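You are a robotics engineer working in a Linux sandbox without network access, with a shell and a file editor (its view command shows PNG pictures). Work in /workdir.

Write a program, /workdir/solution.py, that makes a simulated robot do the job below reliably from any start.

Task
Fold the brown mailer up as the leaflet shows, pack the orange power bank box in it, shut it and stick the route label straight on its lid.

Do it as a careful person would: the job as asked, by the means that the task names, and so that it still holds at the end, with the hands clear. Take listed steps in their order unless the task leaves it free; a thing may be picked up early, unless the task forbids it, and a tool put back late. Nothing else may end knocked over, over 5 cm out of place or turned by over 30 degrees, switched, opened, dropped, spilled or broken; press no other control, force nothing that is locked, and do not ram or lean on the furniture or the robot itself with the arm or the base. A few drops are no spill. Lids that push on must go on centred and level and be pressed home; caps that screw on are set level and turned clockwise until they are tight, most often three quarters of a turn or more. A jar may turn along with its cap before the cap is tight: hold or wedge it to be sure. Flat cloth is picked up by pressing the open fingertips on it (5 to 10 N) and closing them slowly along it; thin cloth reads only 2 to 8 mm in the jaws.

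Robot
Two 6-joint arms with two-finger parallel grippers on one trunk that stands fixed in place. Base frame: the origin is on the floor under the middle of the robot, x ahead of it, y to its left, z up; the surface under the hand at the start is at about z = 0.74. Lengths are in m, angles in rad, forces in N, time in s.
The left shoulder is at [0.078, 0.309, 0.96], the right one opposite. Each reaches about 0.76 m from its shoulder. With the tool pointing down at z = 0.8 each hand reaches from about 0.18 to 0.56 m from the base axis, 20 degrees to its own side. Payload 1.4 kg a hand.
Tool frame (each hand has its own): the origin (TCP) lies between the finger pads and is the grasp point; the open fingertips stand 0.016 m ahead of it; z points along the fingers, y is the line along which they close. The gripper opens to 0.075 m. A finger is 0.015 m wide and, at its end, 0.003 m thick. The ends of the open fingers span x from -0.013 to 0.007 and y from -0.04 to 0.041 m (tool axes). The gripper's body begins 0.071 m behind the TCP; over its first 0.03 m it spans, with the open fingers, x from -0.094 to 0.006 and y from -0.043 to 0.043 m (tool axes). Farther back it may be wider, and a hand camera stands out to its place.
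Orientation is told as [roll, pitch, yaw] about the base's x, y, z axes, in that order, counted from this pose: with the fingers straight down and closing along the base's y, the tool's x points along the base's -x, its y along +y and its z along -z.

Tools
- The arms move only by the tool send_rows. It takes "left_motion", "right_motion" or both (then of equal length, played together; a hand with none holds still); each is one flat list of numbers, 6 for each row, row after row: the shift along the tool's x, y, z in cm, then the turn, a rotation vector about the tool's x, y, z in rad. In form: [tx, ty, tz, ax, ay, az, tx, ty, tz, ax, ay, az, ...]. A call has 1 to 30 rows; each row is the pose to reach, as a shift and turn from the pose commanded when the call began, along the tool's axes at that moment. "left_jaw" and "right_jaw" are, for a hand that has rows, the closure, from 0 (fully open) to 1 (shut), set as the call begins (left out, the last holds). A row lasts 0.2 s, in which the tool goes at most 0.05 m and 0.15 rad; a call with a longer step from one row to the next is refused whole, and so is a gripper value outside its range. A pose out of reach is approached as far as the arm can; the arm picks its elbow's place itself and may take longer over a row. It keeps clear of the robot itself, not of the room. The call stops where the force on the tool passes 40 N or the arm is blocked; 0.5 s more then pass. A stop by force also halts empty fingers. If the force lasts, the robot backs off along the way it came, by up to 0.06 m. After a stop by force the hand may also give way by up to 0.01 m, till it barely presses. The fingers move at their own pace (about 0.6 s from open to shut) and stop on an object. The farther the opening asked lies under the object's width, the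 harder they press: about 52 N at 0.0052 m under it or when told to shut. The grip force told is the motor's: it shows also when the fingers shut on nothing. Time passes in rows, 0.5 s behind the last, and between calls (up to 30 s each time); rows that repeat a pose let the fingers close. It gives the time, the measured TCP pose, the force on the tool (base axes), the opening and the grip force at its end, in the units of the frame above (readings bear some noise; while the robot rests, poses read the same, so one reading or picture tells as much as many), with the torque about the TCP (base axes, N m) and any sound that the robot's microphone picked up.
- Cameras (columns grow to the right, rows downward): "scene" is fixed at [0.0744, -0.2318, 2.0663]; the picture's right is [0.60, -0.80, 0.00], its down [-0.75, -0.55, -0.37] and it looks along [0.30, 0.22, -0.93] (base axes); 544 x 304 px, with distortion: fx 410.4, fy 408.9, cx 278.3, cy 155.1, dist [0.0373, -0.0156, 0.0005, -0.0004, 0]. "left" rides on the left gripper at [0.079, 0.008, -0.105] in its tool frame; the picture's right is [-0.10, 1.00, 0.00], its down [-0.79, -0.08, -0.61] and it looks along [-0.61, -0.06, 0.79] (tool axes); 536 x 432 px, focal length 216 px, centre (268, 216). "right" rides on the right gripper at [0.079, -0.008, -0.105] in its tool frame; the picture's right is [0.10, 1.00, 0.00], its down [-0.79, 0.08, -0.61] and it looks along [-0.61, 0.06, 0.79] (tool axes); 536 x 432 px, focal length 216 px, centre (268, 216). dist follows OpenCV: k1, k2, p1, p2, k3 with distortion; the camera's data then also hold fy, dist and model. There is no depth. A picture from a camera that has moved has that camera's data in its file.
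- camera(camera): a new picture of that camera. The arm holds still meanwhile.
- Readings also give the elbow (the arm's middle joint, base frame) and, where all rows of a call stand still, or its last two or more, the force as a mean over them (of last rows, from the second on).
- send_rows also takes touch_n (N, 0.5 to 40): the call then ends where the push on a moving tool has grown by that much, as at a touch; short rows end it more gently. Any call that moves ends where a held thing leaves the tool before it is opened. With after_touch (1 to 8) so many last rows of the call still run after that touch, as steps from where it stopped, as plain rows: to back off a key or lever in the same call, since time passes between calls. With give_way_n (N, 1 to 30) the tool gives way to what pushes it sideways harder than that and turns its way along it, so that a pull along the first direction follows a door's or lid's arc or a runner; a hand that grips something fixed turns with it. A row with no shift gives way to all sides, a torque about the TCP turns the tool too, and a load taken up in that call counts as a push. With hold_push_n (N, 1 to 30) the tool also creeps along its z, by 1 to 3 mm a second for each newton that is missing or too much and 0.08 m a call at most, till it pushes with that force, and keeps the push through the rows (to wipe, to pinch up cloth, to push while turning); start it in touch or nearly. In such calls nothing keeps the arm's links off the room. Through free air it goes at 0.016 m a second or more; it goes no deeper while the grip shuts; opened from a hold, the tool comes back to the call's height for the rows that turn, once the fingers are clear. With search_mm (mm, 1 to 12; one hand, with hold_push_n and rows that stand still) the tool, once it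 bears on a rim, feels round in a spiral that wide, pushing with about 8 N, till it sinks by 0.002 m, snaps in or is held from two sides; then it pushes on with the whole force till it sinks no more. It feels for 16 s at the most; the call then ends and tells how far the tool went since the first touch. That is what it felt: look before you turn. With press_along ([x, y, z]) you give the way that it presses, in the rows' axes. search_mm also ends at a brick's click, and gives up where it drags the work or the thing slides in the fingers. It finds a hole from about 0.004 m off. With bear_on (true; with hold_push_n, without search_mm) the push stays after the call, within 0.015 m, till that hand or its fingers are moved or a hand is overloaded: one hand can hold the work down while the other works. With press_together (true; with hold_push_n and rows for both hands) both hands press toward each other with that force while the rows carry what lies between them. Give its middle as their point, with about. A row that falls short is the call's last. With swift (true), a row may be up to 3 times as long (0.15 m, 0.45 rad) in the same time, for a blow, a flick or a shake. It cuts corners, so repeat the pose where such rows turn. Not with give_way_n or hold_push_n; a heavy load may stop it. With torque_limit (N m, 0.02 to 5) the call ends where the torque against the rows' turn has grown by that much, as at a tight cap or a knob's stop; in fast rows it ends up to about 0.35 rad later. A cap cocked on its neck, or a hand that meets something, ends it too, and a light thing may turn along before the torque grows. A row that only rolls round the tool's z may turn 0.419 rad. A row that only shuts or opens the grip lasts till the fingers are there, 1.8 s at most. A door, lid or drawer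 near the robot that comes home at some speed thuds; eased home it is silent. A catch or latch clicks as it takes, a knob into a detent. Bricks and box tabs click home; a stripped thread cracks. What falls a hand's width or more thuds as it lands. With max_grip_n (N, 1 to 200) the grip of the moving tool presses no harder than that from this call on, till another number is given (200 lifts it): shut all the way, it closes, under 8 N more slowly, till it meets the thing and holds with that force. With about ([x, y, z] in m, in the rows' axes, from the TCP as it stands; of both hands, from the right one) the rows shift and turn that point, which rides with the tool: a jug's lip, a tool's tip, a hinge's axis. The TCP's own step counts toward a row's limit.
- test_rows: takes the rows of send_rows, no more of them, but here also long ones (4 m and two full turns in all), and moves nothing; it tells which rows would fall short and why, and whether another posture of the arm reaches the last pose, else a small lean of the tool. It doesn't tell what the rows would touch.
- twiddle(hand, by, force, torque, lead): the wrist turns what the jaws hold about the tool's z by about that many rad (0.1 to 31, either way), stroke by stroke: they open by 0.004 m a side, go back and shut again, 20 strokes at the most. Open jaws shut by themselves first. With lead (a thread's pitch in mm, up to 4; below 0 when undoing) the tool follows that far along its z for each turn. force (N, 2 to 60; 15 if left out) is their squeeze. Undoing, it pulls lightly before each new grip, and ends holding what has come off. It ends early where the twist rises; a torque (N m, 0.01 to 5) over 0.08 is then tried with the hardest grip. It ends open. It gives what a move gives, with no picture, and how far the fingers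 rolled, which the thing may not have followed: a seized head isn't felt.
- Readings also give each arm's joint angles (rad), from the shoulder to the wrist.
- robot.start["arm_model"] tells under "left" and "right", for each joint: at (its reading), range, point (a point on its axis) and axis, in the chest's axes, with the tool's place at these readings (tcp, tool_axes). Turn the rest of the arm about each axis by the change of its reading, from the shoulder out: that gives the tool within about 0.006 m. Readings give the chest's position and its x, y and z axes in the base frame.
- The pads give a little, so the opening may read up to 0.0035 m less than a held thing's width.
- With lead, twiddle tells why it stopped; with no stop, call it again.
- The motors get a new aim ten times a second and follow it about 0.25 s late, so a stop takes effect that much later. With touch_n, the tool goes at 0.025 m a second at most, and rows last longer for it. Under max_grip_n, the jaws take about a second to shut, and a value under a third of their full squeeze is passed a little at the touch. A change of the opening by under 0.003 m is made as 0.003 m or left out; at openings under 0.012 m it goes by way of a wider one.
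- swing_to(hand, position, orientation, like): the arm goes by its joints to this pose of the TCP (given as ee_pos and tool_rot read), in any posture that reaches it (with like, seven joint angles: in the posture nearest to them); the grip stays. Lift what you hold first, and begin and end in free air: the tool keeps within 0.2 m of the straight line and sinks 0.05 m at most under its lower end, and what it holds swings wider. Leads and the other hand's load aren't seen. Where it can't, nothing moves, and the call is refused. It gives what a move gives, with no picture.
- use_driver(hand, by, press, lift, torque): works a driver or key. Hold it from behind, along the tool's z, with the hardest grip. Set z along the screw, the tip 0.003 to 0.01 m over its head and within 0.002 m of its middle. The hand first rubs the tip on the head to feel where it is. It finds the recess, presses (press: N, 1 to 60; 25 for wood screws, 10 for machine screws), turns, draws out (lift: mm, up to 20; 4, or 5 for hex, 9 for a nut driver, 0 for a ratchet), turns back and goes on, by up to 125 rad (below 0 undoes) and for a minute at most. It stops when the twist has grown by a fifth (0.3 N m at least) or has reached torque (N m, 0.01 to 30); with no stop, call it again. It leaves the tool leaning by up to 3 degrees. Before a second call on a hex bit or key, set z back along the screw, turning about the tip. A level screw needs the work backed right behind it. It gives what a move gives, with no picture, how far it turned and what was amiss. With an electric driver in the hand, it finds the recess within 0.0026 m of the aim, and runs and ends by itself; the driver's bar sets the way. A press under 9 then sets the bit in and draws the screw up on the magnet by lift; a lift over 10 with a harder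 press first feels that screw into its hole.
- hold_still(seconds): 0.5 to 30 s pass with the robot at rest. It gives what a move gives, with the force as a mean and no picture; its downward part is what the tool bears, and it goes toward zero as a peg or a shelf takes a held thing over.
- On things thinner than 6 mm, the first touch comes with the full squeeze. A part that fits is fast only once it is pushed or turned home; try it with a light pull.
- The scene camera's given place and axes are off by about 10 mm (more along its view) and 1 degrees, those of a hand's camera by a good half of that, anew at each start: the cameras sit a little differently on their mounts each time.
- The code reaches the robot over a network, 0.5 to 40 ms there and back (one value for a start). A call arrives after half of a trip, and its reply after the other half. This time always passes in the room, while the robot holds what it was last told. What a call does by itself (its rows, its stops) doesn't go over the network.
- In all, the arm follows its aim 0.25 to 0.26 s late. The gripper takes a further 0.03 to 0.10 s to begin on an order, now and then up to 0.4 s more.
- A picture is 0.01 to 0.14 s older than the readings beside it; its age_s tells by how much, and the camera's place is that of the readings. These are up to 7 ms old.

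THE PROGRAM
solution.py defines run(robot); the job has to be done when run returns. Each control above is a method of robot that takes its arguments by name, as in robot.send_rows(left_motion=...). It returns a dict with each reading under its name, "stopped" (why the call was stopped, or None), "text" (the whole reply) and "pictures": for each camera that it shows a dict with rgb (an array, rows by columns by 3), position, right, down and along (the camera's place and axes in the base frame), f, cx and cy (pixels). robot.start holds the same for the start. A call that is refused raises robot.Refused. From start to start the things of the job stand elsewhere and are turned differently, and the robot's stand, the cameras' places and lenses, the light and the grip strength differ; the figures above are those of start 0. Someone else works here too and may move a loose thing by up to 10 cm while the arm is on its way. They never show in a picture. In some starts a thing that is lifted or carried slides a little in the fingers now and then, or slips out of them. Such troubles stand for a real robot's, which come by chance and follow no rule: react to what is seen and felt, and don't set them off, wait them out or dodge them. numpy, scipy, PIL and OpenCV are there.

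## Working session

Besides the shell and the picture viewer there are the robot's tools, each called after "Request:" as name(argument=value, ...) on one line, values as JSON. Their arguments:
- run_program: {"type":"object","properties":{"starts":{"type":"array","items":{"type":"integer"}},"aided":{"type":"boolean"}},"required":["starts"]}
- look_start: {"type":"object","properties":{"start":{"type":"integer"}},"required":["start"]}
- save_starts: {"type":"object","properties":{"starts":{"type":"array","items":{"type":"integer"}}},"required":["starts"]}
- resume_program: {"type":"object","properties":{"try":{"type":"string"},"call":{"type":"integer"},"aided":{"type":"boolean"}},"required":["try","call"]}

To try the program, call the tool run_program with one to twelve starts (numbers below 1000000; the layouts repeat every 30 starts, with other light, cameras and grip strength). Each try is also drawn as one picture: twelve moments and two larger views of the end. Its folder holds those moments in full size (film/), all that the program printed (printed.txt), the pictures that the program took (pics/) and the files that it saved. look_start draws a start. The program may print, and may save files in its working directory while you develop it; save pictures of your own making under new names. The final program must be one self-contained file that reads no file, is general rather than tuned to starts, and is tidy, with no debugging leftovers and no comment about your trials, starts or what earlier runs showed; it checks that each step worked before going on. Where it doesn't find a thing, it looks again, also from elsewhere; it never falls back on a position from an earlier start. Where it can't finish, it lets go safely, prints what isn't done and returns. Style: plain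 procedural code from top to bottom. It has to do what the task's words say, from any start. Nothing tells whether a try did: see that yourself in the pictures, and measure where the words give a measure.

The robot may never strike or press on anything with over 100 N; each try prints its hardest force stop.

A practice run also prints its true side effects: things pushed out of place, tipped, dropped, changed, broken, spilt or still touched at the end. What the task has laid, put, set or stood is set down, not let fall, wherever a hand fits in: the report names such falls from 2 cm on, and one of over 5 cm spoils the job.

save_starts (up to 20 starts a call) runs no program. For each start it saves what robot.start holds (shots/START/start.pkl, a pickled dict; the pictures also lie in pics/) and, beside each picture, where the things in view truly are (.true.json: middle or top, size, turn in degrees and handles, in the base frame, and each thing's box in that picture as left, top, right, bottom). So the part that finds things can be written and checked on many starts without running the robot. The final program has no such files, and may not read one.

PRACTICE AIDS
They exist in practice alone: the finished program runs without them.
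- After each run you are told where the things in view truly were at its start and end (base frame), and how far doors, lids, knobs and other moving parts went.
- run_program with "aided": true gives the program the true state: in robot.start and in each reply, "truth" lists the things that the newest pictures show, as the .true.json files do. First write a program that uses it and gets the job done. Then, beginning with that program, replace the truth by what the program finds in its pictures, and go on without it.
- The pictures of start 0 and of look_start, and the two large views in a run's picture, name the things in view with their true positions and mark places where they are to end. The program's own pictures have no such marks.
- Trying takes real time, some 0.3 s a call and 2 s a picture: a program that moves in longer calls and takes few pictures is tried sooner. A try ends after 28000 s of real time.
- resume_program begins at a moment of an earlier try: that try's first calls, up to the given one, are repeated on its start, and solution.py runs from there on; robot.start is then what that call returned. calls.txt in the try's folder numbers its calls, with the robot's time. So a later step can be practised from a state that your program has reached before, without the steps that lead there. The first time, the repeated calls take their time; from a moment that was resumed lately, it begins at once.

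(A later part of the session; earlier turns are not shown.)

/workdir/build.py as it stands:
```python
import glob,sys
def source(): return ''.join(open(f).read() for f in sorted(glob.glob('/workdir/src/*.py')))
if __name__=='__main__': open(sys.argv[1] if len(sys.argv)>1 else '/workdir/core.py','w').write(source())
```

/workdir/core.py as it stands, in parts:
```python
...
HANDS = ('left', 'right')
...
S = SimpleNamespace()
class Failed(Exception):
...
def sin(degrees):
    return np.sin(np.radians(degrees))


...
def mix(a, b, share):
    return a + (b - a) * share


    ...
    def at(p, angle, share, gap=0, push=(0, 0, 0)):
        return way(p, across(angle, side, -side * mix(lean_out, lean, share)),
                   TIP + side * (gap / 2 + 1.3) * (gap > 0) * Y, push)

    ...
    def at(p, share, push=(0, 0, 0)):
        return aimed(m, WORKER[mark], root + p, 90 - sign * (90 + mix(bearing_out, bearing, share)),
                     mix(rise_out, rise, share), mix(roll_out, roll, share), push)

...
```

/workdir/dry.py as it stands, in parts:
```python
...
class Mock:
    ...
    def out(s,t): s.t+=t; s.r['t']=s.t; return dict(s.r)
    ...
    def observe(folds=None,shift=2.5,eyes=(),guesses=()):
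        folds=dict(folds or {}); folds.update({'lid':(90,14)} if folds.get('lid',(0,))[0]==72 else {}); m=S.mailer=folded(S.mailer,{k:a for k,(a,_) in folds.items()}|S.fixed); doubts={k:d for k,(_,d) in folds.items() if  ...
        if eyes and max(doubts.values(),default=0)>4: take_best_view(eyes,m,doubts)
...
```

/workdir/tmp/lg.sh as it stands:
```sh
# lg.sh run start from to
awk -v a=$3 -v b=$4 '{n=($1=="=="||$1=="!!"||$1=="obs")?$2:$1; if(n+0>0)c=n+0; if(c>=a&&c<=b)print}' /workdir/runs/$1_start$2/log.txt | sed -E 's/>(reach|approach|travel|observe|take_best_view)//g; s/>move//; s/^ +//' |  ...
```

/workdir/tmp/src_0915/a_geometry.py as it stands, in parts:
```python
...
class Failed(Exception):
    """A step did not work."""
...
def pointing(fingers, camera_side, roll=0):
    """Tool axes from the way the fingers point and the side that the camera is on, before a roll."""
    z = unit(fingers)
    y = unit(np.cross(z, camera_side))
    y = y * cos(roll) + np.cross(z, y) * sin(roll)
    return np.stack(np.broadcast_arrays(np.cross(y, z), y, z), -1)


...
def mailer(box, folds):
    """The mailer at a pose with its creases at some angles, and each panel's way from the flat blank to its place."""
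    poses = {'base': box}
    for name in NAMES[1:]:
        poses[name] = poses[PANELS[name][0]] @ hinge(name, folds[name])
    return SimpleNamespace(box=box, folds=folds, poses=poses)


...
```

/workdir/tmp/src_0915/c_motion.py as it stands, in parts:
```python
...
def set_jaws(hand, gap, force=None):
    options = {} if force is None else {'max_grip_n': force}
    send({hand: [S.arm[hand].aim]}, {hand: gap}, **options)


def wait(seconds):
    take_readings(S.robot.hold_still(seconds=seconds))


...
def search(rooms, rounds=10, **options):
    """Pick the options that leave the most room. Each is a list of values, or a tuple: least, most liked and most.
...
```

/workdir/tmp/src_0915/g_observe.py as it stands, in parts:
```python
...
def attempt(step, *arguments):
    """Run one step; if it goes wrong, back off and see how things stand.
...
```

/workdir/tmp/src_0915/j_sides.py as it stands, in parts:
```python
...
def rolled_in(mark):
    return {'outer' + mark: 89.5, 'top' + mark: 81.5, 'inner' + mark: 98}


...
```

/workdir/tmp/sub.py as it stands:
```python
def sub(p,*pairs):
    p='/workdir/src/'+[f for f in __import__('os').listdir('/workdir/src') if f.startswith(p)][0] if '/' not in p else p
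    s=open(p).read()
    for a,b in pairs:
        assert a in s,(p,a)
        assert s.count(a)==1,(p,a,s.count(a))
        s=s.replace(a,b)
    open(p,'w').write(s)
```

```bash
cd /workdir && cat > tmp/ears.py <<'E'
import sys,re,glob
for run in sys.argv[1:]:
  for f in sorted(glob.glob(f'runs/{run}_*/log.txt')):
    cur=None; val={}; out=[]
    def fin():
        if cur and cur['k']=='fold_ear': out.append(f"{cur['e']}:{cur['mx']}>{val.get(cur['e'])}b{cur['b']}")
    for l in open(f):
        if l.startswith('=='):
            fin(); w=l.split(); cur=dict(k=w[2],b=0,mx=0)
            if w[2]=='fold_ear': cur['e']=w[3][0]+'e'+w[4][-1]
            if w[2]=='roll_side': m=w[3]; out.append(f"[roll{m} {val.get('fe'+m)} {val.get('be'+m)}]")
        elif cur:
            for k,v in re.findall(r'(\w\w[+-]?)=(-?\d+)',l):
                if 'plan' in l: break
                val[k]=int(v)
                if k==cur.get('e'): cur['mx']=max(cur['mx'],int(v))
            b=re.search(r'box\((-?\d+),',l)
            if b: cur['b']+=int(b[1])
            if 'click' in l: out.append('CLICK')
    print(f.split('/')[1][:11],*out[:12])
E
python tmp/ears.py 089 093 097; sed -n '/^def station(/,/^def /p;/^def carry(/,/^def /p;/^def side_way/,/^def /p;/^def front_way/,/^def /p' src/h_carry.py; sed -n '/^def trailing/,/^def /p' src/b_arm.py
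```

```text
089_start10 fe-:161>88b0 be-:156>84b-1 [roll- 88 84] CLICK fe+:158>90b-2 be+:161>94b0 [roll+ 90 94] CLICK
089_start2 fe-:164>93b2 be-:159>84b0 [roll- 93 84] CLICK fe+:168>94b0 be+:160>95b-2 [roll+ 94 95] CLICK
089_start22 fe-:164>91b2 be-:166>89b-1 [roll- 92 89] CLICK fe+:169>92b-3 be+:158>89b0 [roll+ 92 89] CLICK
089_start7 fe-:159>93b1 be-:157>84b-1 [roll- 93 84] CLICK fe+:167>90b-5 be+:165>98b-1 [roll+ 90 98] CLICK
093_start12 fe-:158>91b5 be-:158>80b0 [roll- 91 80] CLICK fe+:163>93b-1 be+:152>91b0 [roll+ 93 91] CLICK
093_start15
093_start20 fe-:156>92b1 be-:160>82b0 [roll- 92 82] [roll- 88 89] [roll- 88 89] [roll- 88 82] [roll- 88 82] [roll- 88 82] [roll- 88 82] [roll- 88 82] [roll- 88 82] [roll- 88 82]
093_start21 fe-:162>90b-2 be-:153>90b0 [roll- 87 90] [roll- 87 90] [roll- 89 90] [roll- 88 89] [roll- 78 83] [roll- 80 83] [roll- 84 83] [roll- 84 83] [roll- 86 88] [roll- 86 88]
093_start5
093_start9 fe-:162>94b2 be-:156>89b0 [roll- 94 89] [roll- 90 90] [roll- 90 90] [roll- 90 90] [roll- 90 90] [roll- 90 90] [roll- 90 90] [roll- 90 90] [roll- 90 90] [roll- 90 90]
097_start21 fe-:161>87b1 be-:161>91b0 [roll- 87 91] CLICK fe+:162>93b-3 be+:158>94b0 [roll+ 90 94] CLICK
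097_start38 fe-:161>93b1 be-:55>21b11 be-:155>87b0 [roll- 93 87] CLICK fe+:129>76b-4 be+:126>74b-15 [roll+ 61 74] [roll+ 61 74] [roll+ 25 66] [roll+ 24 63] [roll+ 25 63]
097_start39 fe-:163>88b2 be-:156>87b0 [roll- 88 87] CLICK fe+:156>92b-2 be+:157>94b0 [roll+ 92 94] CLICK
097_start45 fe-:157>92b-1 be-:158>89b1 [roll- 92 89] CLICK fe+:164>93b0 be+:155>92b-2 [roll+ 93 92] CLICK
097_start5 fe-:157>93b0 be-:166>88b1 [roll- 93 88] CLICK fe+:163>94b0 be+:154>91b-2 [roll+ 94 91] CLICK
097_start50 fe-:157>94b1 be-:55>22b6 be-:151>86b0 [roll- 94 86] CLICK fe+:161>90b0 be+:169>98b-3 [roll+ 90 98] CLICK
def front_way(m, along, side, lean, angle=90, height=36, press=0):
    """Gripping the front wall, with the wall at an angle."""
    grip = way(along * Y + height * ray(angle), across(angle, side, lean), push=-press * Z)
    return placed(crease_frame(m, 'front'), [grip])[0]


def anchor_way(m, along, side, lean, tilt, gap, behind, height=1.5, press=0, pull=0, toward_outer=0):
def side_way(m, mark, lean=35, height=24, press=0):
    """Gripping a side wall that is rolled in."""
    grip = way(SIGN[mark] * 84.8 * X + height * Z, pointing(sin(lean) * Y - cos(lean) * Z, -Y), push=-press * Z)
    return placed(m.box, [grip])[0]


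def seize_side(hand, mark):
def station(m, liked, planners):
    """A place for the mailer at which all of some plans leave room: where it is, or else near a liked place."""
    offsets = np.array(list(itertools.product(range(-80, 121, 20), range(-80, 201, 20), range(-30, 31, 10))))
    boxes = on_table(*(liked + offsets).T)
    spare = table_room(m, boxes)
    cost = np.linalg.norm(offsets / [50, 70, 25], axis=1) + np.exp((25 - spare) / 10)
    trials, here = [], abs(wrap(yaw_of(m.box) - liked[2])) < 38
    for _ in range(12):
        box = m.box if here and not trials else boxes[cost.argmin()]
        bonus = (box is m.box) * (13 if S.last_step in (carry_by_front, carry_by_side) else 7)
        room = table_room(m, box) + bonus
        for planner in list(planners):
            if room > max([worst for worst, _ in trials], default=-1e3):
                room = min(room, planner(moved(m, box)).room + bonus)
                planners = [planner] + [other for other in planners if other is not planner]
        trials.append((room, box))
        if room > 14 - 1.2 * len(trials):
            break
        apart = np.c_[boxes[:, :2, 3] - box[:2, 3], wrap(liked[2] + offsets[:, 2] - yaw_of(box))] / [45, 45, 18]
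        cost += 2.5 * np.exp(-(apart ** 2).sum(1))
    return max(trials, key=lambda trial: trial[0])[1]


def carry_leg(m, goal, grips):
def carry(hand, grip, boxes, press=1):
    """Slide the mailer, a little lifted where it is gripped, through some poses."""
    local = placed(inverse(S.mailer.box), [grip])
    ways = [placed(pose(4 * Z) @ box, local)[0] for box in boxes]
    make_room(hand, ways)
    S.mailer = moved(S.mailer, boxes[-1])
    move({hand: ways + [way(ways[-1].p - 4 * Z, ways[-1].R, push=-press * Z)]}, 110)


def carry_by_front(goal):
def trailing(hand, q, heading):
    """How far joints that turn one way or the other stay behind what they are told."""
    load = weight_torques(hand, q)
    return np.sign(heading) * (S.arm[hand].friction + LOAD_FRICTION * np.abs(load)) - DROOP * load


def tool_pose(hand):
```

```bash
cd /workdir && for f in runs/09[37]_start*/log.txt runs/089*/log.txt; do echo -n "${f:5:11} "; awk '/^==/{e=($3=="fold_ear")?substr($4,1,1) substr($5,4,1):""} e&&/plan/{gsub(/[a-z_]+=/,""); printf "%s[%s|%s %s %s %s %s] ", e,$2,$3,$4,$5,$6,$7; e=""}' $f; echo; done | cut -c1-200; sed -n '/^def arm_balls/,/^def /p' src/b_arm.py; grep -n 'BALLS' -A8 src/b_arm.py | head -30; n=$(grep '^==.*back ear-' runs/097_start50/log.txt | head -1 | awk '{print $2}'); bash tmp/lg.sh 097 50 $n $((n+14)) | sed 's/fold_sides:[0-9]*>//; s/bank(.*//'
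```

```text
093_start12 f-[25|51 54 1 3 7] b-[24|52 52 20 15 44] f+[25|53 54 -1 -34 -38] b+[25|49 56 39 -33 -89] 
093_start15 
093_start20 f-[25|52 55 -2 5 15] b-[24|52 54 18 22 37] 
093_start21 f-[25|61 56 0 60 37] b-[24|51 58 38 23 104] 
093_start5/ 
093_start9/ f-[25|52 54 4 -3 0] b-[24|53 56 15 17 31] 
097_start21 f-[25|52 55 2 2 0] b-[24|52 56 18 17 35] f+[25|53 56 -1 -29 -34] b+[24|50 58 40 -19 -101] 
097_start38 f-[25|52 55 2 2 0] b-[23|51 58 20 13 44] b-[24|53 55 25 -3 53] f+[23|59 55 -4 110 68] b+[18|42 55 0 81 110] b+[22|53 50 20 -9 -46] 
097_start39 f-[25|52 54 1 5 11] b-[24|50 57 27 17 59] f+[25|52 55 -3 -30 -38] b+[25|51 55 40 -24 -98] 
097_start45 f-[25|51 55 -1 4 8] b-[24|52 54 19 16 40] f+[25|52 56 -0 -31 -37] b+[22|49 54 38 -18 -97] 
097_start5/ f-[25|52 55 0 0 0] b-[23|51 55 17 24 28] f+[25|51 55 1 -26 -29] b+[24|51 54 37 -31 -83] 
097_start50 f-[25|52 55 0 0 0] b-[24|50 56 17 28 27] b-[25|52 56 18 0 32] f+[25|50 55 1 -34 -34] b+[25|50 56 40 -28 -104] 
089_start10 f-[25|52 53 -0 1 13] b-[24|51 52 20 18 41] f+[25|52 55 5 -32 -22] b+[25|51 55 40 -22 -99] 
089_start2/ f-[25|52 55 2 9 10] b-[24|51 55 23 21 51] f+[25|51 55 2 -30 -32] b+[25|50 55 39 -31 -88] 
089_start22 f-[25|52 55 3 -3 10] b-[25|52 53 28 14 61] f+[25|52 55 5 -24 -15] b+[25|52 55 39 -22 -89] 
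089_start7/ f-[25|52 54 0 -8 5] b-[25|52 54 24 13 46] f+[25|52 55 3 -22 -19] b+[25|46 56 40 -61 -84] 
def arm_balls(hand, q, gap):
    """Centres and radii of balls that cover fingers, palm, camera and arm. The two fingertips come first."""
    T, axes, points = chain(hand, q)
    fingers = [(x, s * (y + gap / 2), z, r) for x, y, z, r in FINGER_BALLS for s in (1, -1)]
    balls = np.vstack([fingers, PALM_BALLS, S.arm[hand].load])
    elbow, wrist = points[..., 2:3, :], points[..., 3:4, :]
    forearm = elbow + (wrist - elbow) * np.linspace(0, 1, 6)[:, None]
    motor = points[..., 4:5, :] + SIDE[hand] * axes[..., 4:5, :] * np.array([[-70], [39]])
    return np.concatenate([apply(T, balls[:, :3]), motor, forearm], -2), np.r_[balls[:, 3], 43, 29, [54] * 5, 46]


def balls_now(hand):
106:FINGER_BALLS = np.array([(0, 2, 11, 5.5), (-2, 3, -4, 8), (-14, 3, -6, 7), (-3, 5, -24, 11), (-26, 5, -24, 11),
107-                         (-4, 10, -45, 13), (-30, 10, -45, 13), (-56, 10, -48, 12), (-85, 10, -57, 12)], float)
108:PALM_BALLS = np.array([(x, y, -80, 19) for x in (-12, -46, -80) for y in (-25, 0, 25)] + [
109-    (-44, 0, -112, 34), (-44, 0, -145, 34), (-44, 0, -172, 38), (79, 0, -105, 18), (45, 0, -118, 13),
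110-    (15, 0, -115, 13)], float)
111-
112-NO_LOAD = np.zeros((0, 4))
113-
114-TRUNK = [(pose([0, 0, 600]), np.array([168, 480, 262])), (pose([-50, 0, 1000]), np.array([110, 130, 400])),
115-         (pose([60, 300, 900]), np.array([66, 66, 110])), (pose([60, -300, 900]), np.array([66, 66, 110]))]
116-
--
121:    fingers = [(x, s * (y + gap / 2), z, r) for x, y, z, r in FINGER_BALLS for s in (1, -1)]
122:    balls = np.vstack([fingers, PALM_BALLS, S.arm[hand].load])
123-    elbow, wrist = points[..., 2:3, :], points[..., 3:4, :]
124-    forearm = elbow + (wrist - elbow) * np.linspace(0, 1, 6)[:, None]
125-    motor = points[..., 4:5, :] + SIDE[hand] * axes[..., 4:5, :] * np.array([[-70], [39]])
126-    return np.concatenate([apply(T, balls[:, :3]), motor, forearm], -2), np.r_[balls[:, 3], 43, 29, [54] * 5, 46]
127-
128-
129-def balls_now(hand):
130-    return arm_balls(hand, S.arm[hand].q, S.arm[hand].gap)
obs 296 slr err(-2,-1,0) 
== 296 fold_ear back ear- at (391,17,-95) t=519 cpu=56
plan 24 rise_out=50 rise=56 lean=17 roll_out=28 roll=27
297 fold_ear l(-128,114,61)e(-1,1,-2)g0/35 
obs 300 slr err(-2,-2,-0) 
301 fold_ear l(-113,43,22)e(15,8,3)g0/35 ba=96 be-=26 box(-2,-3,2)
302 fold_ear>drive l(-109,46,22)e(24,14,3)g0/35 
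303 fold_ear>drive l(-101,46,23)e(25,13,4)g0/35 fr=92 ba=94 be-=39 box(5,-3,-1)
304 fold_ear>drive l(-93,51,22)e(26,17,4)g0/35 be-=51
305 fold_ear>drive l(-90,54,24)e(27,17,5)g0/35 be-=55 box(5,2,-3)
306 fold_ear>drive l(-89,54,23)e(28,16,4)g0/34 
307 fold_ear>wait 
308 fold_ear l(-146,26,38)e(-0,-0,-1)g0/35 be-=22 box(-2,-5,3)
309 fold_ear l(-83,36,167)e(-0,0,0)g0/35 
```

```bash
cd /workdir && for r in "505 531" "541 559" "826 832"; do bash tmp/lg.sh 097 38 $r 150 | sed 's/fold_sides:[0-9]*>//; s/bank(.*//' | grep -v 'wait $'; done; echo; bash tmp/lg.sh 097 38 312 328 150 | sed 's/fold_sides:[0-9]*>//; s/bank(.*//'
```

```text
505 roll_side_roll r(90,-7,102)e(1,-2,-1)g26/0 
obs 508 slr err(0,1,0) fe+25/76 be+62/70 ou+-0/41 to+36/16? in+-0/26
== 508 roll_side + at (410,205,-75) t=866 cpu=88
plan 8 rise=50 lean_out=1 lean=35
509 roll_side>get_under_flap r(231,5,38)e(3,2,1)g0/40 
510 roll_side>get_under_flap r(227,-1,6)e(-2,-1,0)g0/39 
511 roll_side>get_under_flap>settle r(226,2,5)e(1,1,-1)g0/40 
512 roll_side>get_under_flap>settle r(226,3,3)e(1,1,-2)g0/40 fr=88
513 roll_side>get_under_flap l(-89,-1,25)e(-2,1,0)g9/34 tilt7
514 roll_side>get_under_flap r(195,4,1)e(-1,-4,-3)g0/40 tilt8
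515 roll_side>get_under_flap l(-84,0,27)e(-1,-7,3)g9/34 box(7,-4,-2)
fit 385 [0.001, 0.0, 0.036]
fit 385 [0.002, 0.0, 0.028]
obs 521 slrslr err(-0,2,1) fe+25/76 be+62/70 ou+-0/51 to+36/17 in+-0/28
522 roll_side r(118,-4,91)e(-7,1,-0)g0/39 
523 roll_side r(100,-3,63)e(-6,1,-1)g40/0 
524 roll_side r(72,-10,28)e(-11,-4,-17)g40/0 
525 roll_side r(81,-7,16)e(-7,-9,-14)g32/0 fe+=20
526 roll_side>drive r(81,-4,12)e(-5,-7,-8)g32/1 
527 roll_side>drive r(74,3,17)e(1,1,-3)g32/0 fe+=25
529 roll_side r(81,7,26)e(6,3,5)g16/0 
531 roll_side>seat_tab r(84,2,22)e(2,1,1)g13/0 
541 roll_side>seat_tab>set_jaws r(84,6,21)e(3,1,-0)g0/1 in-=96
543 roll_side>seat_tab r(87,0,9)e(-2,-3,-6)g0/1 fe+=16 to-=85
545 roll_side>seat_tab r(84,5,16)e(2,1,2)g0/2 L3:15  stopped in row 2 (right hand): the arm was blocked; the commanded pose is now the
!! 545 roll_side went wrong: stopped in row 2 (right hand): the arm was blocked; the commanded pose is now the measured one
546 with_both_hands>back_off r(90,-2,7)e(2,-1,2)g0/1 
547 with_both_hands>back_off>set_jaws r(87,-4,7)e(-0,1,2)g0/1 
548 with_both_hands>back_off r(89,-32,51)e(-3,-2,-4)g0/1 fe+=25
549 with_both_hands>back_off l(-86,-2,25)e(-1,0,0)g9/34 
550 with_both_hands>back_off>set_jaws l(-87,0,26)e(1,2,1)g29/0 
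551 with_both_hands>back_off l(-83,-22,76)e(5,-1,2)g29/0 
552 take_stock r(92,-7,95)e(-2,-4,-7)g0/1 
553 take_stock>command_anew 
obs 556 slr err(-1,-0,0) fe+25/76 be+62/66 to+37/14 in+-0/25
557 with_both_hands>park l(-342,-136,233)e(-2,0,-1)g29/0 
558 with_both_hands>park>command_anew 
559 with_both_hands>park r(632,-359,235)e(-1,0,1)g0/0 
== 559 roll_side + at (406,198,-77) t=941 cpu=91
obs 826 sl err(-1,-0,0) fe+25/78 to+37/31? in+0/6? to-86/82 in-94/98
== 826 roll_side + at (449,162,-111) t=1352 cpu=108
plan 12 rise=57 lean_out=35 lean=35
827 roll_side>get_under_flap r(234,4,34)e(-2,-2,-3)g0/40 
828 roll_side>get_under_flap r(229,4,3)e(-2,-3,-2)g0/40 
829 roll_side>get_under_flap>settle r(221,8,9)e(4,2,4)g0/40 
830 roll_side>get_under_flap>settle r(227,3,4)e(-2,-1,-1)g0/40 
831 roll_side>get_under_flap l(-88,-2,24)e(-0,4,-1)g9/34 box(-4,0,-0) tilt7
832 roll_side>get_under_flap r(230,-1,4)e(-16,-35,0)g0/0 L3:24 box(3,-1,-0) tilt8 stopped in row 4 (right hand): the force on the tool
!! 832 roll_side went wrong: stopped in row 4 (right hand): the force on the tool passed its limit at 42 N (the readings are from after the stop); the

312 roll_side l(-105,-3,64)e(-5,0,1)g40/0 be-=89 ou-=88 to-=5 in-=4
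313 roll_side l(-69,5,48)e(5,-1,3)g40/1 ou-=90 to-=100 in-=16
314 roll_side l(-73,3,32)e(4,-2,3)g32/0 in-=45
315 roll_side>drive l(-74,1,24)e(2,-2,4)g32/0 in-=52
316 roll_side>drive l(-73,2,21)e(3,-2,2)g32/0 in-=53
317 roll_side>wait fe-=90
318 roll_side l(-85,2,16)e(-0,0,-4)g15/4 to-=72 in-=102
319 roll_side>wait 
320 roll_side>seat_tab l(-87,3,17)e(2,2,-4)g15/2 
321 roll_side>seat_tab>set_jaws l(-89,1,17)e(1,3,-5)g9/14 ba=89 to-=70 in-=110
322 roll_side>seat_tab>wait 
323 roll_side>seat_tab l(-82,1,13)e(0,-3,-2)g10/6 L3:10 to-=81 in-=99 heard: click
324 roll_side>seat_tab>wait 
325 roll_side>seat_tab l(-85,-2,8)e(-3,-1,-8)g9/6 
326 roll_side>seat_tab>set_jaws l(-86,-1,9)e(-3,0,-7)g15/0 
327 roll_side>let_go l(-85,3,16)e(1,0,0)g15/0 
328 roll_side>let_go>set_jaws l(-85,3,16)e(1,1,1)g26/0 
```

```bash
cd /workdir && PYTHONPATH=tmp python - <<'E'
from sub import sub
sub('j_',
("return m.box[:3, :3] @ pointing(fingers, Z, mix(roll_out, roll, share))","return m.box[:3, :3] @ pointing(fingers, Z, -out[0] * mix(roll_out, roll, share))"),
("roll_out=(-110, 0, 110), roll=(-110, 0, 110))\n\n\ndef fold_ear","roll_out=(-30, 0, 65), roll=(-25, 0, 110))\n\n\ndef fold_ear"),
("""    observe({name: (80, 30), 'back': (S.mailer.folds['back'] - 5, 7), 'lid': (S.mailer.folds['lid'], 4)}, 3, [hand])
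""","""    folds = S.mailer.folds
    observe({ear: (folds[ear], 4 + folds[ear] / 12) for ear in ears(mark)}
            | {name: (80, 30), 'back': (folds['back'] - 5, 7), 'lid': (folds['lid'], 4)}, 3, [hand])


def observe_ears(mark):
    observe(dict.fromkeys(ears(mark), (55, 30)), 3, HANDS, [dict.fromkeys(ears(mark), angle) for angle in (20, 90)])
"""),
("def ear_ways(m,","def ears(mark):\n    return 'front ear' + mark, 'back ear' + mark\n\n\ndef ear_ways(m,"),
("""    ways = [at([144, 0, 35], rise, 0), at([138, 0, 4], rise, 0), at([102, 0, 2], 40, 0)] + under
""","""    low = 4 * np.abs(sin(lean_out)) * Z
    ways = [at([144, 0, 35], rise, 0), at(low + [138, 0, 4], rise, 0), at(low + [102, 0, 2], 40, 0)] + under
"""),
("""    S.fixed |= {'front': 90, 'back': 90, 'front ear' + mark: 89.5, 'back ear' + mark: 89.5} | rolled_in(mark)
""","""    S.fixed |= {'front': 90, 'back': 90} | dict.fromkeys(ears(mark), 89.5) | rolled_in(mark)
"""),
("""    set_jaws(hand, 0, 5)
    wait(1)
    for height""","""    set_jaws(hand, 0, 5)
    wait(1)
    if S.arm[hand].gap < 4.5:
        raise Failed('the side wall is not between the fingers')
    for height"""),
("""    eared = {'front ear' + mark: 90, 'back ear' + mark: 90}
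""","""    eared = dict.fromkeys(ears(mark), 90)
"""),
("for name in eared if m.folds[name] < 65]","for name in loose_ears(mark)]"),
("def station_for_side(mark):",'''def loose_ears(mark):
    """The ears that stick out so far that they would hold the outer wall down."""
    return [name for name in ears(mark) if S.mailer.folds[name] < 77 - 3 * max(0, S.tries[fold_ear] - 6)]


def station_for_side(mark):'''),
("""    S.clicks = 0
    if not S.arm""","""    S.clicks = 0
    if S.last_step == roll_side and folds['outer' + mark] < 40:
        return attempt(observe_ears, mark)
    if not S.arm"""),
("""    for name in ('front ear' + mark, 'back ear' + mark):
        if folds[name] < 65:
            return attempt(fold_ear, name)
""","""    if loose_ears(mark):
        return attempt(fold_ear, loose_ears(mark)[0])
"""),
("S.last_step not in (nudge_back, roll_side)","S.last_step not in (nudge_back, roll_side, observe_ears)"))
E
python build.py; cat tmp/dryall.sh; cat dry.py | head -80
```

```text
cd /workdir; python build.py
L=${@:-$(seq 0 29)}
printf '%s\n' $L | xargs -P2 -I{} sh -c 'timeout 300 python dry.py {} 2>&1 | grep -v Done | tail -5 > tmp/dry/{}.txt'
for n in $L; do cat tmp/dry/$n.txt; done | cut -c1-170
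"""dev only: the whole job against a robot that does as told"""
import sys,os,pickle,json,traceback
os.environ['OMP_NUM_THREADS']='1'
import harness,core
from harness import *
ROOMS=pickle.load(open('/workdir/tmp/rooms.pkl','rb'))
CAL=pickle.load(open('/workdir/tmp/cals.pkl','rb')); SEED=int(os.environ.get('SEED',0))
class Mock:
    class Refused(Exception): pass
    def __init__(s,n):
        st=pickle.load(open(f'/workdir/shots/{n}/start.pkl','rb')); st['text']=''
        s.start=st; s.r=dict(st); s.t=0; s.seen={0}; s.gap={h:75 for h in HANDS}; s.last=False
        s.T={h:pose(np.array(st[h+'_ee_pos'])*1e3,Rotation.from_euler('xyz',st[h+'_tool_rot']).as_matrix()@DOWN) for h in HANDS}
    def warn(s,t):
        l=where()
        if l not in s.seen: s.seen.add(l); print('  !',D.n+1,l,t)
    def set(s,h,T):
        s.T[h]=T; q=motor_angles(h,T); o=OTHER[h]
        if joint_margin(q)<-.006: s.warn(f'range {h} {np.round(q,2).tolist()}'); return
        b,t=stance(h,q,q,s.gap[h]); qo=motor_angles(o,s.T[o]); g=gap_to_trunk(t); d=gap_to_balls(t,stance(o,qo,qo,s.gap[o])[1]); e=gap_to_blocks(b,obstacles())
        if g<9 or d<9 or e<-3: s.warn(f'{h} trunk {g:.0f} hands {d:.0f} things {e:.0f}')
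        if s.last: T=told_pose(h,S.arm[h].aim); q=S.arm[h].aim
        s.r[h+'_ee_pos']=list(T[:3,3]/1e3); s.r[h+'_tool_rot']=list(Rotation.from_matrix(T[:3,:3]@DOWN).as_euler('xyz')); s.r[h+'_joint angles']=list(np.insert(q,2,0))
        s.r[h+'_finger_gap']=s.gap[h]/1e3
    def swing_to(s,hand,position,orientation,like=None): s.set(hand,pose(np.array(position)*1e3,Rotation.from_euler('xyz',orientation).as_matrix()@DOWN)); return s.out(2)
    def out(s,t): s.t+=t; s.r['t']=s.t; return dict(s.r)
    def send_rows(s,**k):
        T0=dict(s.T); R={h:np.reshape(k[h+'_motion'],(-1,6)) for h in HANDS if h+'_motion' in k}; n=len(next(iter(R.values()))); w=where()
        assert all(np.isfinite(r).all() for r in R.values()),w
        for h in R:
            if h+'_jaw' in k: s.gap[h]=max((1-k[h+'_jaw'])*75,0 if 'grasp' not in w else 49 if 'bank' in w else 9 if 'seize_side' in w else 2)
        s.r['text']='heard: click' if 'roll_side' in w else ''
        for i in range(n):
            s.last=i==n-1
            for h in R: s.set(h,T0[h]@pose(R[h][i,:3]*10,from_rotvec(R[h][i,3:])))
        return s.out(n*.2+.5)
    def hold_still(s,seconds): return s.out(seconds)
def dry(n):
    r=ROOMS[n]; os.makedirs(f'/workdir/tmp/dry/{n}',exist_ok=True); os.chdir(f'/workdir/tmp/dry/{n}'); open('log.txt','w')
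    def calibrate():
        for h in HANDS: park(h)
        for h in HANDS: S.arm[h].foot,S.arm[h].zero=CAL[(n+SEED)%len(CAL)][h]; take_readings(m.r); restart_from_readings(h,S.arm[h].command)
        S.table=r['table']; S.edges=GRID[S.table].min(0)[:2],GRID[S.table].max(0)[:2]
        S.things=dict(leaflet=(r['leaflet']@LEAFLET_AT,LEAFLET),feeder=(r['label']@FEEDER_AT,FEEDER),bank=(r['bank'],BANK)); S.mailer=mailer(r['box'],FLAT)
    def observe(folds=None,shift=2.5,eyes=(),guesses=()):
        folds=dict(folds or {}); folds.update({'lid':(90,14)} if folds.get('lid',(0,))[0]==72 else {}); m=S.mailer=folded(S.mailer,{k:a for k,(a,_) in folds.items()}|S.fixed); doubts={k:d for k,(_,d) in folds.items() if k not in S.fixed}
        if eyes and max(doubts.values(),default=0)>4: take_best_view(eyes,m,doubts)
    core.calibrate=calibrate; core.check_arrival=lambda h,m:None; core.observe=observe; core.look=lambda c:None; core.find_bank=lambda v,T=None:r['bank'] if T is None else T; core.find_label=lambda v,T,s:T
    m=Mock(n); main(m)
    print(n,' '.join(''.join(w[:2] for w in l.split()[2].split('_'))+(l.split()[3] if '(' in l.split()[3] else '') for l in open('log.txt') if l.startswith('==') and 'carry' in l or 'shove' in l and l.startswith('==')),'low:',[l.split()[1] for l in open('log.txt') if l.startswith('    plan') and int(l.split()[1])<8],'t=%.0f calls=%d cpu=%.0f mb=%.0f'%(m.t,D.n,time.process_time(),__import__('resource').getrusage(0).ru_maxrss/1e3))
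if __name__=='__main__': dry(int(sys.argv[1]))
```

```bash
cd /workdir && bash tmp/dryall.sh 8 9 11 12 14 19 21 23 5 15
```

```text
85 raise_back went wrong: the right hand cannot reach [371. 169. 830.]
  ! 217 fold_sides:2695>roll_side>drive>move right trunk 80 hands 8 things 226
  ! 222 fold_sides:2695>roll_side>let_go>move right trunk 66 hands 9 things 233
322 The label lies 0 mm and 0 degrees off its place.
8 cabyfr(390,220,10) cabyfr(410,140,-85) cabysi(410,200,-102) cabysi(425,130,-82) low: ['4', '7'] t=715 calls=327 cpu=75 mb=357
314 The label lies 0 mm and 0 degrees off its place.
9 cabyfr(410,140,0) cabyfr(450,120,-65) cabysi(410,200,-92) cabysi(425,130,-82) low: [] t=676 calls=319 cpu=67 mb=340
  ! 216 fold_sides:2695>roll_side>let_go>move right trunk 58 hands 8 things 269
316 The label lies 0 mm and 0 degrees off its place.
11 cabyfr(410,60,0) cabyfr(450,140,-75) cabysi(410,180,-112) cabysi(425,130,-82) low: [] t=693 calls=321 cpu=59 mb=363
316 The label lies 0 mm and 0 degrees off its place.
12 cabyfr(410,60,0) cabyfr(410,20,-85) cabysi(430,180,-102) cabysi(425,130,-82) low: [] t=704 calls=321 cpu=79 mb=347
312 The label lies 0 mm and 0 degrees off its place.
14 cabyfr(390,60,0) cabyfr(450,60,-55) cabysi(410,200,-92) cabysi(425,130,-82) low: ['5'] t=682 calls=317 cpu=64 mb=348
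313 The label lies 0 mm and 0 degrees off its place.
19 cabyfr(410,60,0) cabyfr(390,40,-95) cabysi(410,200,-92) cabysi(425,130,-82) low: [] t=670 calls=318 cpu=55 mb=347
336 The label lies 0 mm and 0 degrees off its place.
21 cabyfr(350,-20,-30) cabyfr(350,-20,-30) cabyfr(410,40,-85) cabysi(410,200,-92) cabysi(425,130,-82) low: [] t=705 calls=341 cpu=63 mb=358
  ! 303 label_lid:2705>stick_label>move right trunk 47 hands 5 things 234
313 The label lies 0 mm and 0 degrees off its place.
23 cabyfr(410,140,0) cabyfr(410,140,-85) cabysi(410,200,-102) cabysi(425,130,-82) low: ['6', '6'] t=671 calls=318 cpu=83 mb=341
  ! 212 fold_sides:2695>roll_side>move right trunk 74 hands 8 things 215
  ! 214 fold_sides:2695>roll_side>drive>move right trunk 76 hands 7 things 213
318 The label lies 0 mm and 0 degrees off its place.
5 shbl shbl cabyfr(390,60,0) cabyfr(410,20,-85) cabysi(410,200,-92) cabysi(425,130,-82) low: [] t=693 calls=323 cpu=68 mb=348
341 The label lies 0 mm and 0 degrees off its place.
15 shbl shbl cabyfr(430,60,0) cabyfr(430,60,0) cabyfr(430,20,-85) cabysi(450,200,-92) cabysi(445,110,-82) low: [] t=737 calls=346 cpu=66 mb=348
```

```bash
cd /workdir && cat src/h_carry.py
```

```text
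# ---------------------------------------------------------------- taking hold of the mailer

WALL = 59.7
GRIPS = dict(along=[-28, 28], side=[1, -1])     # beside the front wall's notch, with the camera to either end


def ray(degrees):
    return cos(degrees) * X + sin(degrees) * Z


def across(degrees, side, lean):
    """In a crease's frame: the fingers close across the crease and point at it from an angle, leaning along it."""
    return pointing(sin(lean) * Y - cos(lean) * ray(degrees), side * Y)


def headroom(depth, side, lean, **_):
    """The room that the leaning palm and camera have over the edge of a card that reaches `depth` past the fingertips."""
    return np.ravel(np.minimum(87 * cos(lean) - 94 * sin(side * lean), 96 * cos(lean) + 79 * sin(side * lean))) - depth + 6


def front_way(m, along, side, lean, angle=90, height=36, press=0):
    """Gripping the front wall, with the wall at an angle."""
    grip = way(along * Y + height * ray(angle), across(angle, side, lean), push=-press * Z)
    return placed(crease_frame(m, 'front'), [grip])[0]


def anchor_way(m, along, side, lean, tilt, gap, behind, height=1.5, press=0, pull=0, toward_outer=0):
    """Astride the front crease, with the inner fingertip on the base, `behind` the crease."""
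    R, thickness = across(90 + tilt, side, lean), 1.25 * (1 + np.sign(tilt))
    shift = side * toward_outer * gap * Y
    p = along * Y - (behind + thickness) * X + height * Z + rotated(R, shift)
    tip = TIP - side * (gap / 2 + thickness) * Y + shift
    return placed(crease_frame(m, 'front'), [way(p, R, tip, -pull * X - press * Z)])[0]


def landing_ways(m, k, tilt, press):
    return [anchor_way(m, **k, tilt=tilt, gap=OPEN, behind=11.8, height=height, press=force, toward_outer=share)
            for height, force, share in ((35 + 0.6 * m.folds['front'], 0, 0), (9, 0, 0), (-3, 0, 0), (1.5, press, 0.2 * (tilt < 0)))]


def land(hand, k, tilt, press):
    """Set the open fingers down astride the front wall, the inner one pinning the base."""
    ways = approach(hand, lambda m: landing_ways(m, k, tilt, press), OPEN)
    S.unsure = {'front': 40}
    move({hand: ways[:2]}, 60)
    settle(hand)
    move({hand: ways[2:]}, 30)


def gather(hand, k):
    """Grip the front wall where it stands low: the outer finger closes under it step by step and stands it up."""
    land(hand, k, 0, 12)
    for gap, behind in ((WALL + 1, 9), (WALL - 5, 7), (WALL - 12, 5), (WALL - 22, 4), (18, 4)):
        move({hand: [anchor_way(S.mailer, **k, tilt=0, gap=gap + 1, behind=behind, press=12, pull=3)]})
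        set_jaws(hand, gap, 200)
        if S.arm[hand].squeeze > 24:
            raise Failed('the front wall jams between the fingers')
    move({hand: [front_way(S.mailer, **k, height=3)]}, 40)
    grasp(hand, 25, 1, 6)
    S.mailer = folded(S.mailer, {'front': 90})


def seize_ways(m, along, side, lean):
    angle = max(m.folds['front'], 66)
    grip = way(along * Y + 36 * ray(m.folds['front']), across(angle, side, lean))
    return placed(crease_frame(m, 'front'), [shifted(grip, 42 * ray(angle)), grip])


def seize(hand, k):
    """Grip the front wall where it stands high."""
    ways = approach(hand, lambda m: seize_ways(m, **k), 45)
    S.unsure = {'front': 80}
    move({hand: ways}, 60)
    grasp(hand, 25, 1, 6)


def side_way(m, mark, lean=35, height=24, press=0):
    """Gripping a side wall that is rolled in."""
    grip = way(SIGN[mark] * 84.8 * X + height * Z, pointing(sin(lean) * Y - cos(lean) * Z, -Y), push=-press * Z)
    return placed(m.box, [grip])[0]


def seize_side(hand, mark):
    move({hand: approach(hand, lambda m: [side_way(m, mark, height=80), side_way(m, mark)], 36)}, 60)
    grasp(hand, 25, 4, 14)


# ---------------------------------------------------------------- moving the mailer

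def table_room(m, boxes):
    """How far the mailer, at some poses, keeps from the things and the robot, and its base from the table's edges."""
    free = (GRID[..., 0] > 125).astype(np.uint8)
    for T, half in obstacles():
        corners = apply(T, np.array(list(itertools.product((-1, 1), repeat=3))) * half)
        cv2.fillConvexPoly(free, cv2.convexHull(((corners - GRID[0, 0])[:, 1::-1] / 4).round().astype(np.int32)), 0)
    distance = 4 * (cv2.distanceTransform(free, cv2.DIST_L2, 5) - cv2.distanceTransform(1 - free, cv2.DIST_L2, 5))
    points = edge_places(moved(m, np.eye(4)))[::5]
    cells = np.clip((apply(boxes, points) - GRID[0, 0])[..., :2] / 4, 0, np.array(free.shape) - 1).round().astype(int)
    return np.minimum(distance[cells[..., 0], cells[..., 1]].min(-1), within_table(boxes[..., :3, 3]) - 35)


def station(m, liked, planners):
    """A place for the mailer at which all of some plans leave room: where it is, or else near a liked place."""
    offsets = np.array(list(itertools.product(range(-80, 121, 20), range(-80, 201, 20), range(-30, 31, 10))))
    boxes = on_table(*(liked + offsets).T)
    spare = table_room(m, boxes)
    cost = np.linalg.norm(offsets / [50, 70, 25], axis=1) + np.exp((25 - spare) / 10)
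    trials, here = [], abs(wrap(yaw_of(m.box) - liked[2])) < 38
    for _ in range(12):
        box = m.box if here and not trials else boxes[cost.argmin()]
        bonus = (box is m.box) * (13 if S.last_step in (carry_by_front, carry_by_side) else 7)
        room = table_room(m, box) + bonus
        for planner in list(planners):
            if room > max([worst for worst, _ in trials], default=-1e3):
                room = min(room, planner(moved(m, box)).room + bonus)
                planners = [planner] + [other for other in planners if other is not planner]
        trials.append((room, box))
        if room > 14 - 1.2 * len(trials):
            break
        apart = np.c_[boxes[:, :2, 3] - box[:2, 3], wrap(liked[2] + offsets[:, 2] - yaw_of(box))] / [45, 45, 18]
        cost += 2.5 * np.exp(-(apart ** 2).sum(1))
    return max(trials, key=lambda trial: trial[0])[1]


def carry_leg(m, goal, grips):
    """Plan the mailer's way over the table; give the grip to begin with and the poses to take it through, or None.

    Each grip is a hand, how much it is shunned, and a waypoint each for taking hold and for carrying. The way may change grips.
    """
    xs, ys = (m.box[i, 3] + np.arange(-700, 701, 25) for i in range(2))
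    xs, ys = xs[(xs > min(240, m.box[0, 3]) - 30) & (xs < 690)], ys[(ys > -260) & (ys < 450)]
    places = np.stack(np.meshgrid(xs, ys, yaw_of(m.box) + np.arange(0, 360, 12), indexing='ij'), -1)
    boxes = on_table(*np.moveaxis(places, -1, 0))
    spare = table_room(m, boxes)
    spare[[0, -1]] = spare[:, [0, -1]] = -1e3
    usable = spare > min(-10, table_room(m, m.box) - 10)
    taking, toll = np.full((2, len(grips) + 1) + spare.shape, np.inf)
    for i, (hand, shunned, *ways) in enumerate(grips):
        for costs, w in zip((taking, toll), ways):
            T = boxes[usable] @ (inverse(m.box) @ pose_of(w))
            q = posture(hand, T)
            told = FOOT[hand] @ inverse(S.arm[hand].foot) @ T
            body = apply(told, [(0, 0, -20), (-60, 0, -80), (60, 0, -105), (-44, 0, -170)]), np.full(4, 45)
            room = np.minimum.reduce([150 * joint_margin(q), 50 * np.nan_to_num(q[:, 2] - 0.55), gap_to_trunk(body) - 12])
            costs[i][usable] = np.where(room > 0, 1 + shunned + 6 * np.exp(-room / 8) + np.exp((25 - spare[usable]) / 8), np.inf)
    index, taking = np.arange(toll.size, dtype=np.int32).reshape(toll.shape), np.maximum(taking, toll)
    steps, held = list(itertools.product((-1, 0, 1), repeat=3)), np.isfinite(toll)
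    valid, hub = np.isfinite(taking), np.broadcast_to(index[-1], toll.shape)
    first = np.concatenate([index[held]] * len(steps) + [index[valid], hub[valid]])
    second = np.concatenate([np.roll(index, step, (1, 2, 3))[held] for step in steps] + [hub[valid], index[valid]])
    costs = np.concatenate([toll[held] * np.linalg.norm(step) for step in steps] + [taking[valid] * 15] * 2)
    begin, end = (np.linalg.norm(np.c_[places[..., :2].reshape(-1, 2) - T[:2, 3], 2 * wrap(
        places[..., 2].ravel() - yaw_of(T))], axis=1) for T in (m.box, goal))
    total, before = dijkstra(csr_matrix((costs, (first, second)), (toll.size,) * 2), indices=index[-1].flat[begin.argmin()],
                             return_predecessors=True)
    route = [index[-1].flat[(total[index[-1].ravel()] + 3 * end ** 1.5).argmin()]]
    while before[route[0]] >= 0:
        route.insert(0, before[route[0]])
    layers, cells = np.divmod(route, spare.size)
    if len(route) < 3:
        here = taking.reshape(len(toll), -1)[:, cells[0]]
        return (here.argmin(), m.box[None]) if np.isfinite(here.min()) else None
    count = (layers[1:] != layers[1]).argmax()
    path = places.reshape(-1, 3)[cells[1:count + 1]]
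    if count == len(route) - 2 and end[cells[-1]] < 45:
        path = np.vstack([path[:max(1, count - 1)], [*goal[:2, 3], yaw_of(goal)]])
    path[:, 2] = np.unwrap(path[:, 2], period=360)
    path[1:-1] = (path[:-2] + path[1:-1] + path[2:]) / 3
    return layers[1], on_table(*path.T)


def carry(hand, grip, boxes, press=1):
    """Slide the mailer, a little lifted where it is gripped, through some poses."""
    local = placed(inverse(S.mailer.box), [grip])
    ways = [placed(pose(4 * Z) @ box, local)[0] for box in boxes]
    make_room(hand, ways)
    S.mailer = moved(S.mailer, boxes[-1])
    move({hand: ways + [way(ways[-1].p - 4 * Z, ways[-1].R, push=-press * Z)]}, 110)


def carry_by_front(goal):
    """Carry the mailer by its front wall, as far toward a goal as one grip will do."""
    low = S.mailer.folds['front'] < 58
    leans = (-18, -9, 0, 12) if low else (-28, -14, 0, 14, 26)      # as far as the palm and the camera have headroom
    choices = [(hand, dict(along=along, side=side, lean=side * lean)) for hand in HANDS
               for along, side, lean in itertools.product(*GRIPS.values(), leans)]
    whims = np.random.default_rng(S.failures).random(len(choices)) * min(S.failures, 1)
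    grips = [(hand, abs(k['lean']) / 50 + whim, (landing_ways(S.mailer, k, 0, 0) if low else seize_ways(S.mailer, **k))[0],
              front_way(S.mailer, **k, height=3 if low else 36)) for (hand, k), whim in zip(choices, whims)]
    leg = carry_leg(S.mailer, goal, grips)
    if leg is None:
        return shove_blank()
    (hand, k), boxes = choices[leg[0]], leg[1]
    (gather if low else seize)(hand, k)
    rest = max(S.mailer.folds['front'] * (not low), 48)
    carry(hand, front_way(S.mailer, **k, height=3 if low else 36), boxes)
    if low:
        wait(max(1, 7 - len(boxes) / 3))
        set_jaws(hand, OPEN, 200)
        S.arm[hand].busy = False
        aside = shifted(way_now(hand), 14 * crease_frame(S.mailer, 'front')[:3, 0] + 2 * Z)
        move({hand: [aside, shifted(aside, 70 * Z)]}, 80)
    else:
        let_go(hand, 45)
    observe({'front': (rest, 8)}, 12, [hand])


def shove_ways(m, edge, distance, rise, bearing, roll):
    """A shut fingertip on the table pushes one of the flat blank's edges; also gives where that leaves the blank."""
    point, inward = (part[np.ravel(edge)].reshape(np.shape(edge)[:-1] + (3,)) for part in (EDGE_POINTS * [1, 1, 0], -EDGE_NORMALS))
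    R = pointing(cos(rise) * (cos(bearing) * X + sin(bearing) * Y) - sin(rise) * Z, -X, roll)
    ways = placed(m.box, [way(point + ahead * inward + height * Z, np.eye(3), push=-press * Z) for ahead, height, press in
                          ((-14, 40, 0), (-14, 0, 0), (-14, 0, 3), (distance + 9, 0, 3), (distance - 6, 0, 1), (distance - 6, 40, 0))])
    centre = np.array([0, 55, 0])
    lever = np.cross(point - centre, inward)[..., 2:]
    slide = distance / (1 + (lever / 125) ** 2)
    R_slid = spin(Z, (slide * lever / 125 ** 2)[..., 0])
    return [way(w.p, R, push=w.push) for w in ways], m.box @ pose(centre + slide * inward - R_slid @ centre, R_slid)


def shove_blank():
    """Push the flat blank to where its front wall can be pinched."""
    beside = np.round(EDGE_POINTS[:, None, :2] + EDGE_NORMALS[:, None, :2] * np.array([[3], [12], [26]]) + 279.5).astype(int)
    free = (cv2.dilate(PLAN, np.ones((3, 3)))[tuple(np.clip(beside, 0, 559).T[::-1])] < 0).all(0)
    edges = np.flatnonzero(free & (edge_places(S.mailer)[:, 2] < TABLE + 5))

    def plan(hand, pincher):
        def rooms(along, side, lean, **k):
            ways, box = shove_ways(S.mailer, **k)
            after = np.min(np.broadcast_arrays(*pinch_rooms(moved(S.mailer, box), pincher, along=along, side=side, lean=lean)), 0)
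            hopeless = np.linalg.norm(apply(box, CREASE['front'])[:, :2] - [380, 50], axis=1) * (after < -100)
            return [3 * ease(hand, ways, 0, blocks_of(S.mailer)), 3 * within_table(ways[0].p), 3 * table_room(S.mailer, box), after - 8 - hopeless / 5]
        return search(rooms, 20, edge=list(edges), distance=(15, 40, 100), rise=(55, 85, 90), bearing=(-70, 0, 70),
                      roll=(-120, 0, 120), **GRIPS, lean=(-25, 0, 25))

    hand, best = max(((hand, plan(hand, pincher)) for hand in HANDS for pincher in HANDS), key=lambda choice: choice[1].merit)
    k = {name: value for name, value in best.options.items() if name not in ('along', 'side', 'lean')}
    move({hand: approach(hand, lambda m: shove_ways(m, **k)[0], 0)}, 50)
    S.mailer = moved(S.mailer, shove_ways(S.mailer, **k)[1])
    observe(shift=20)
```

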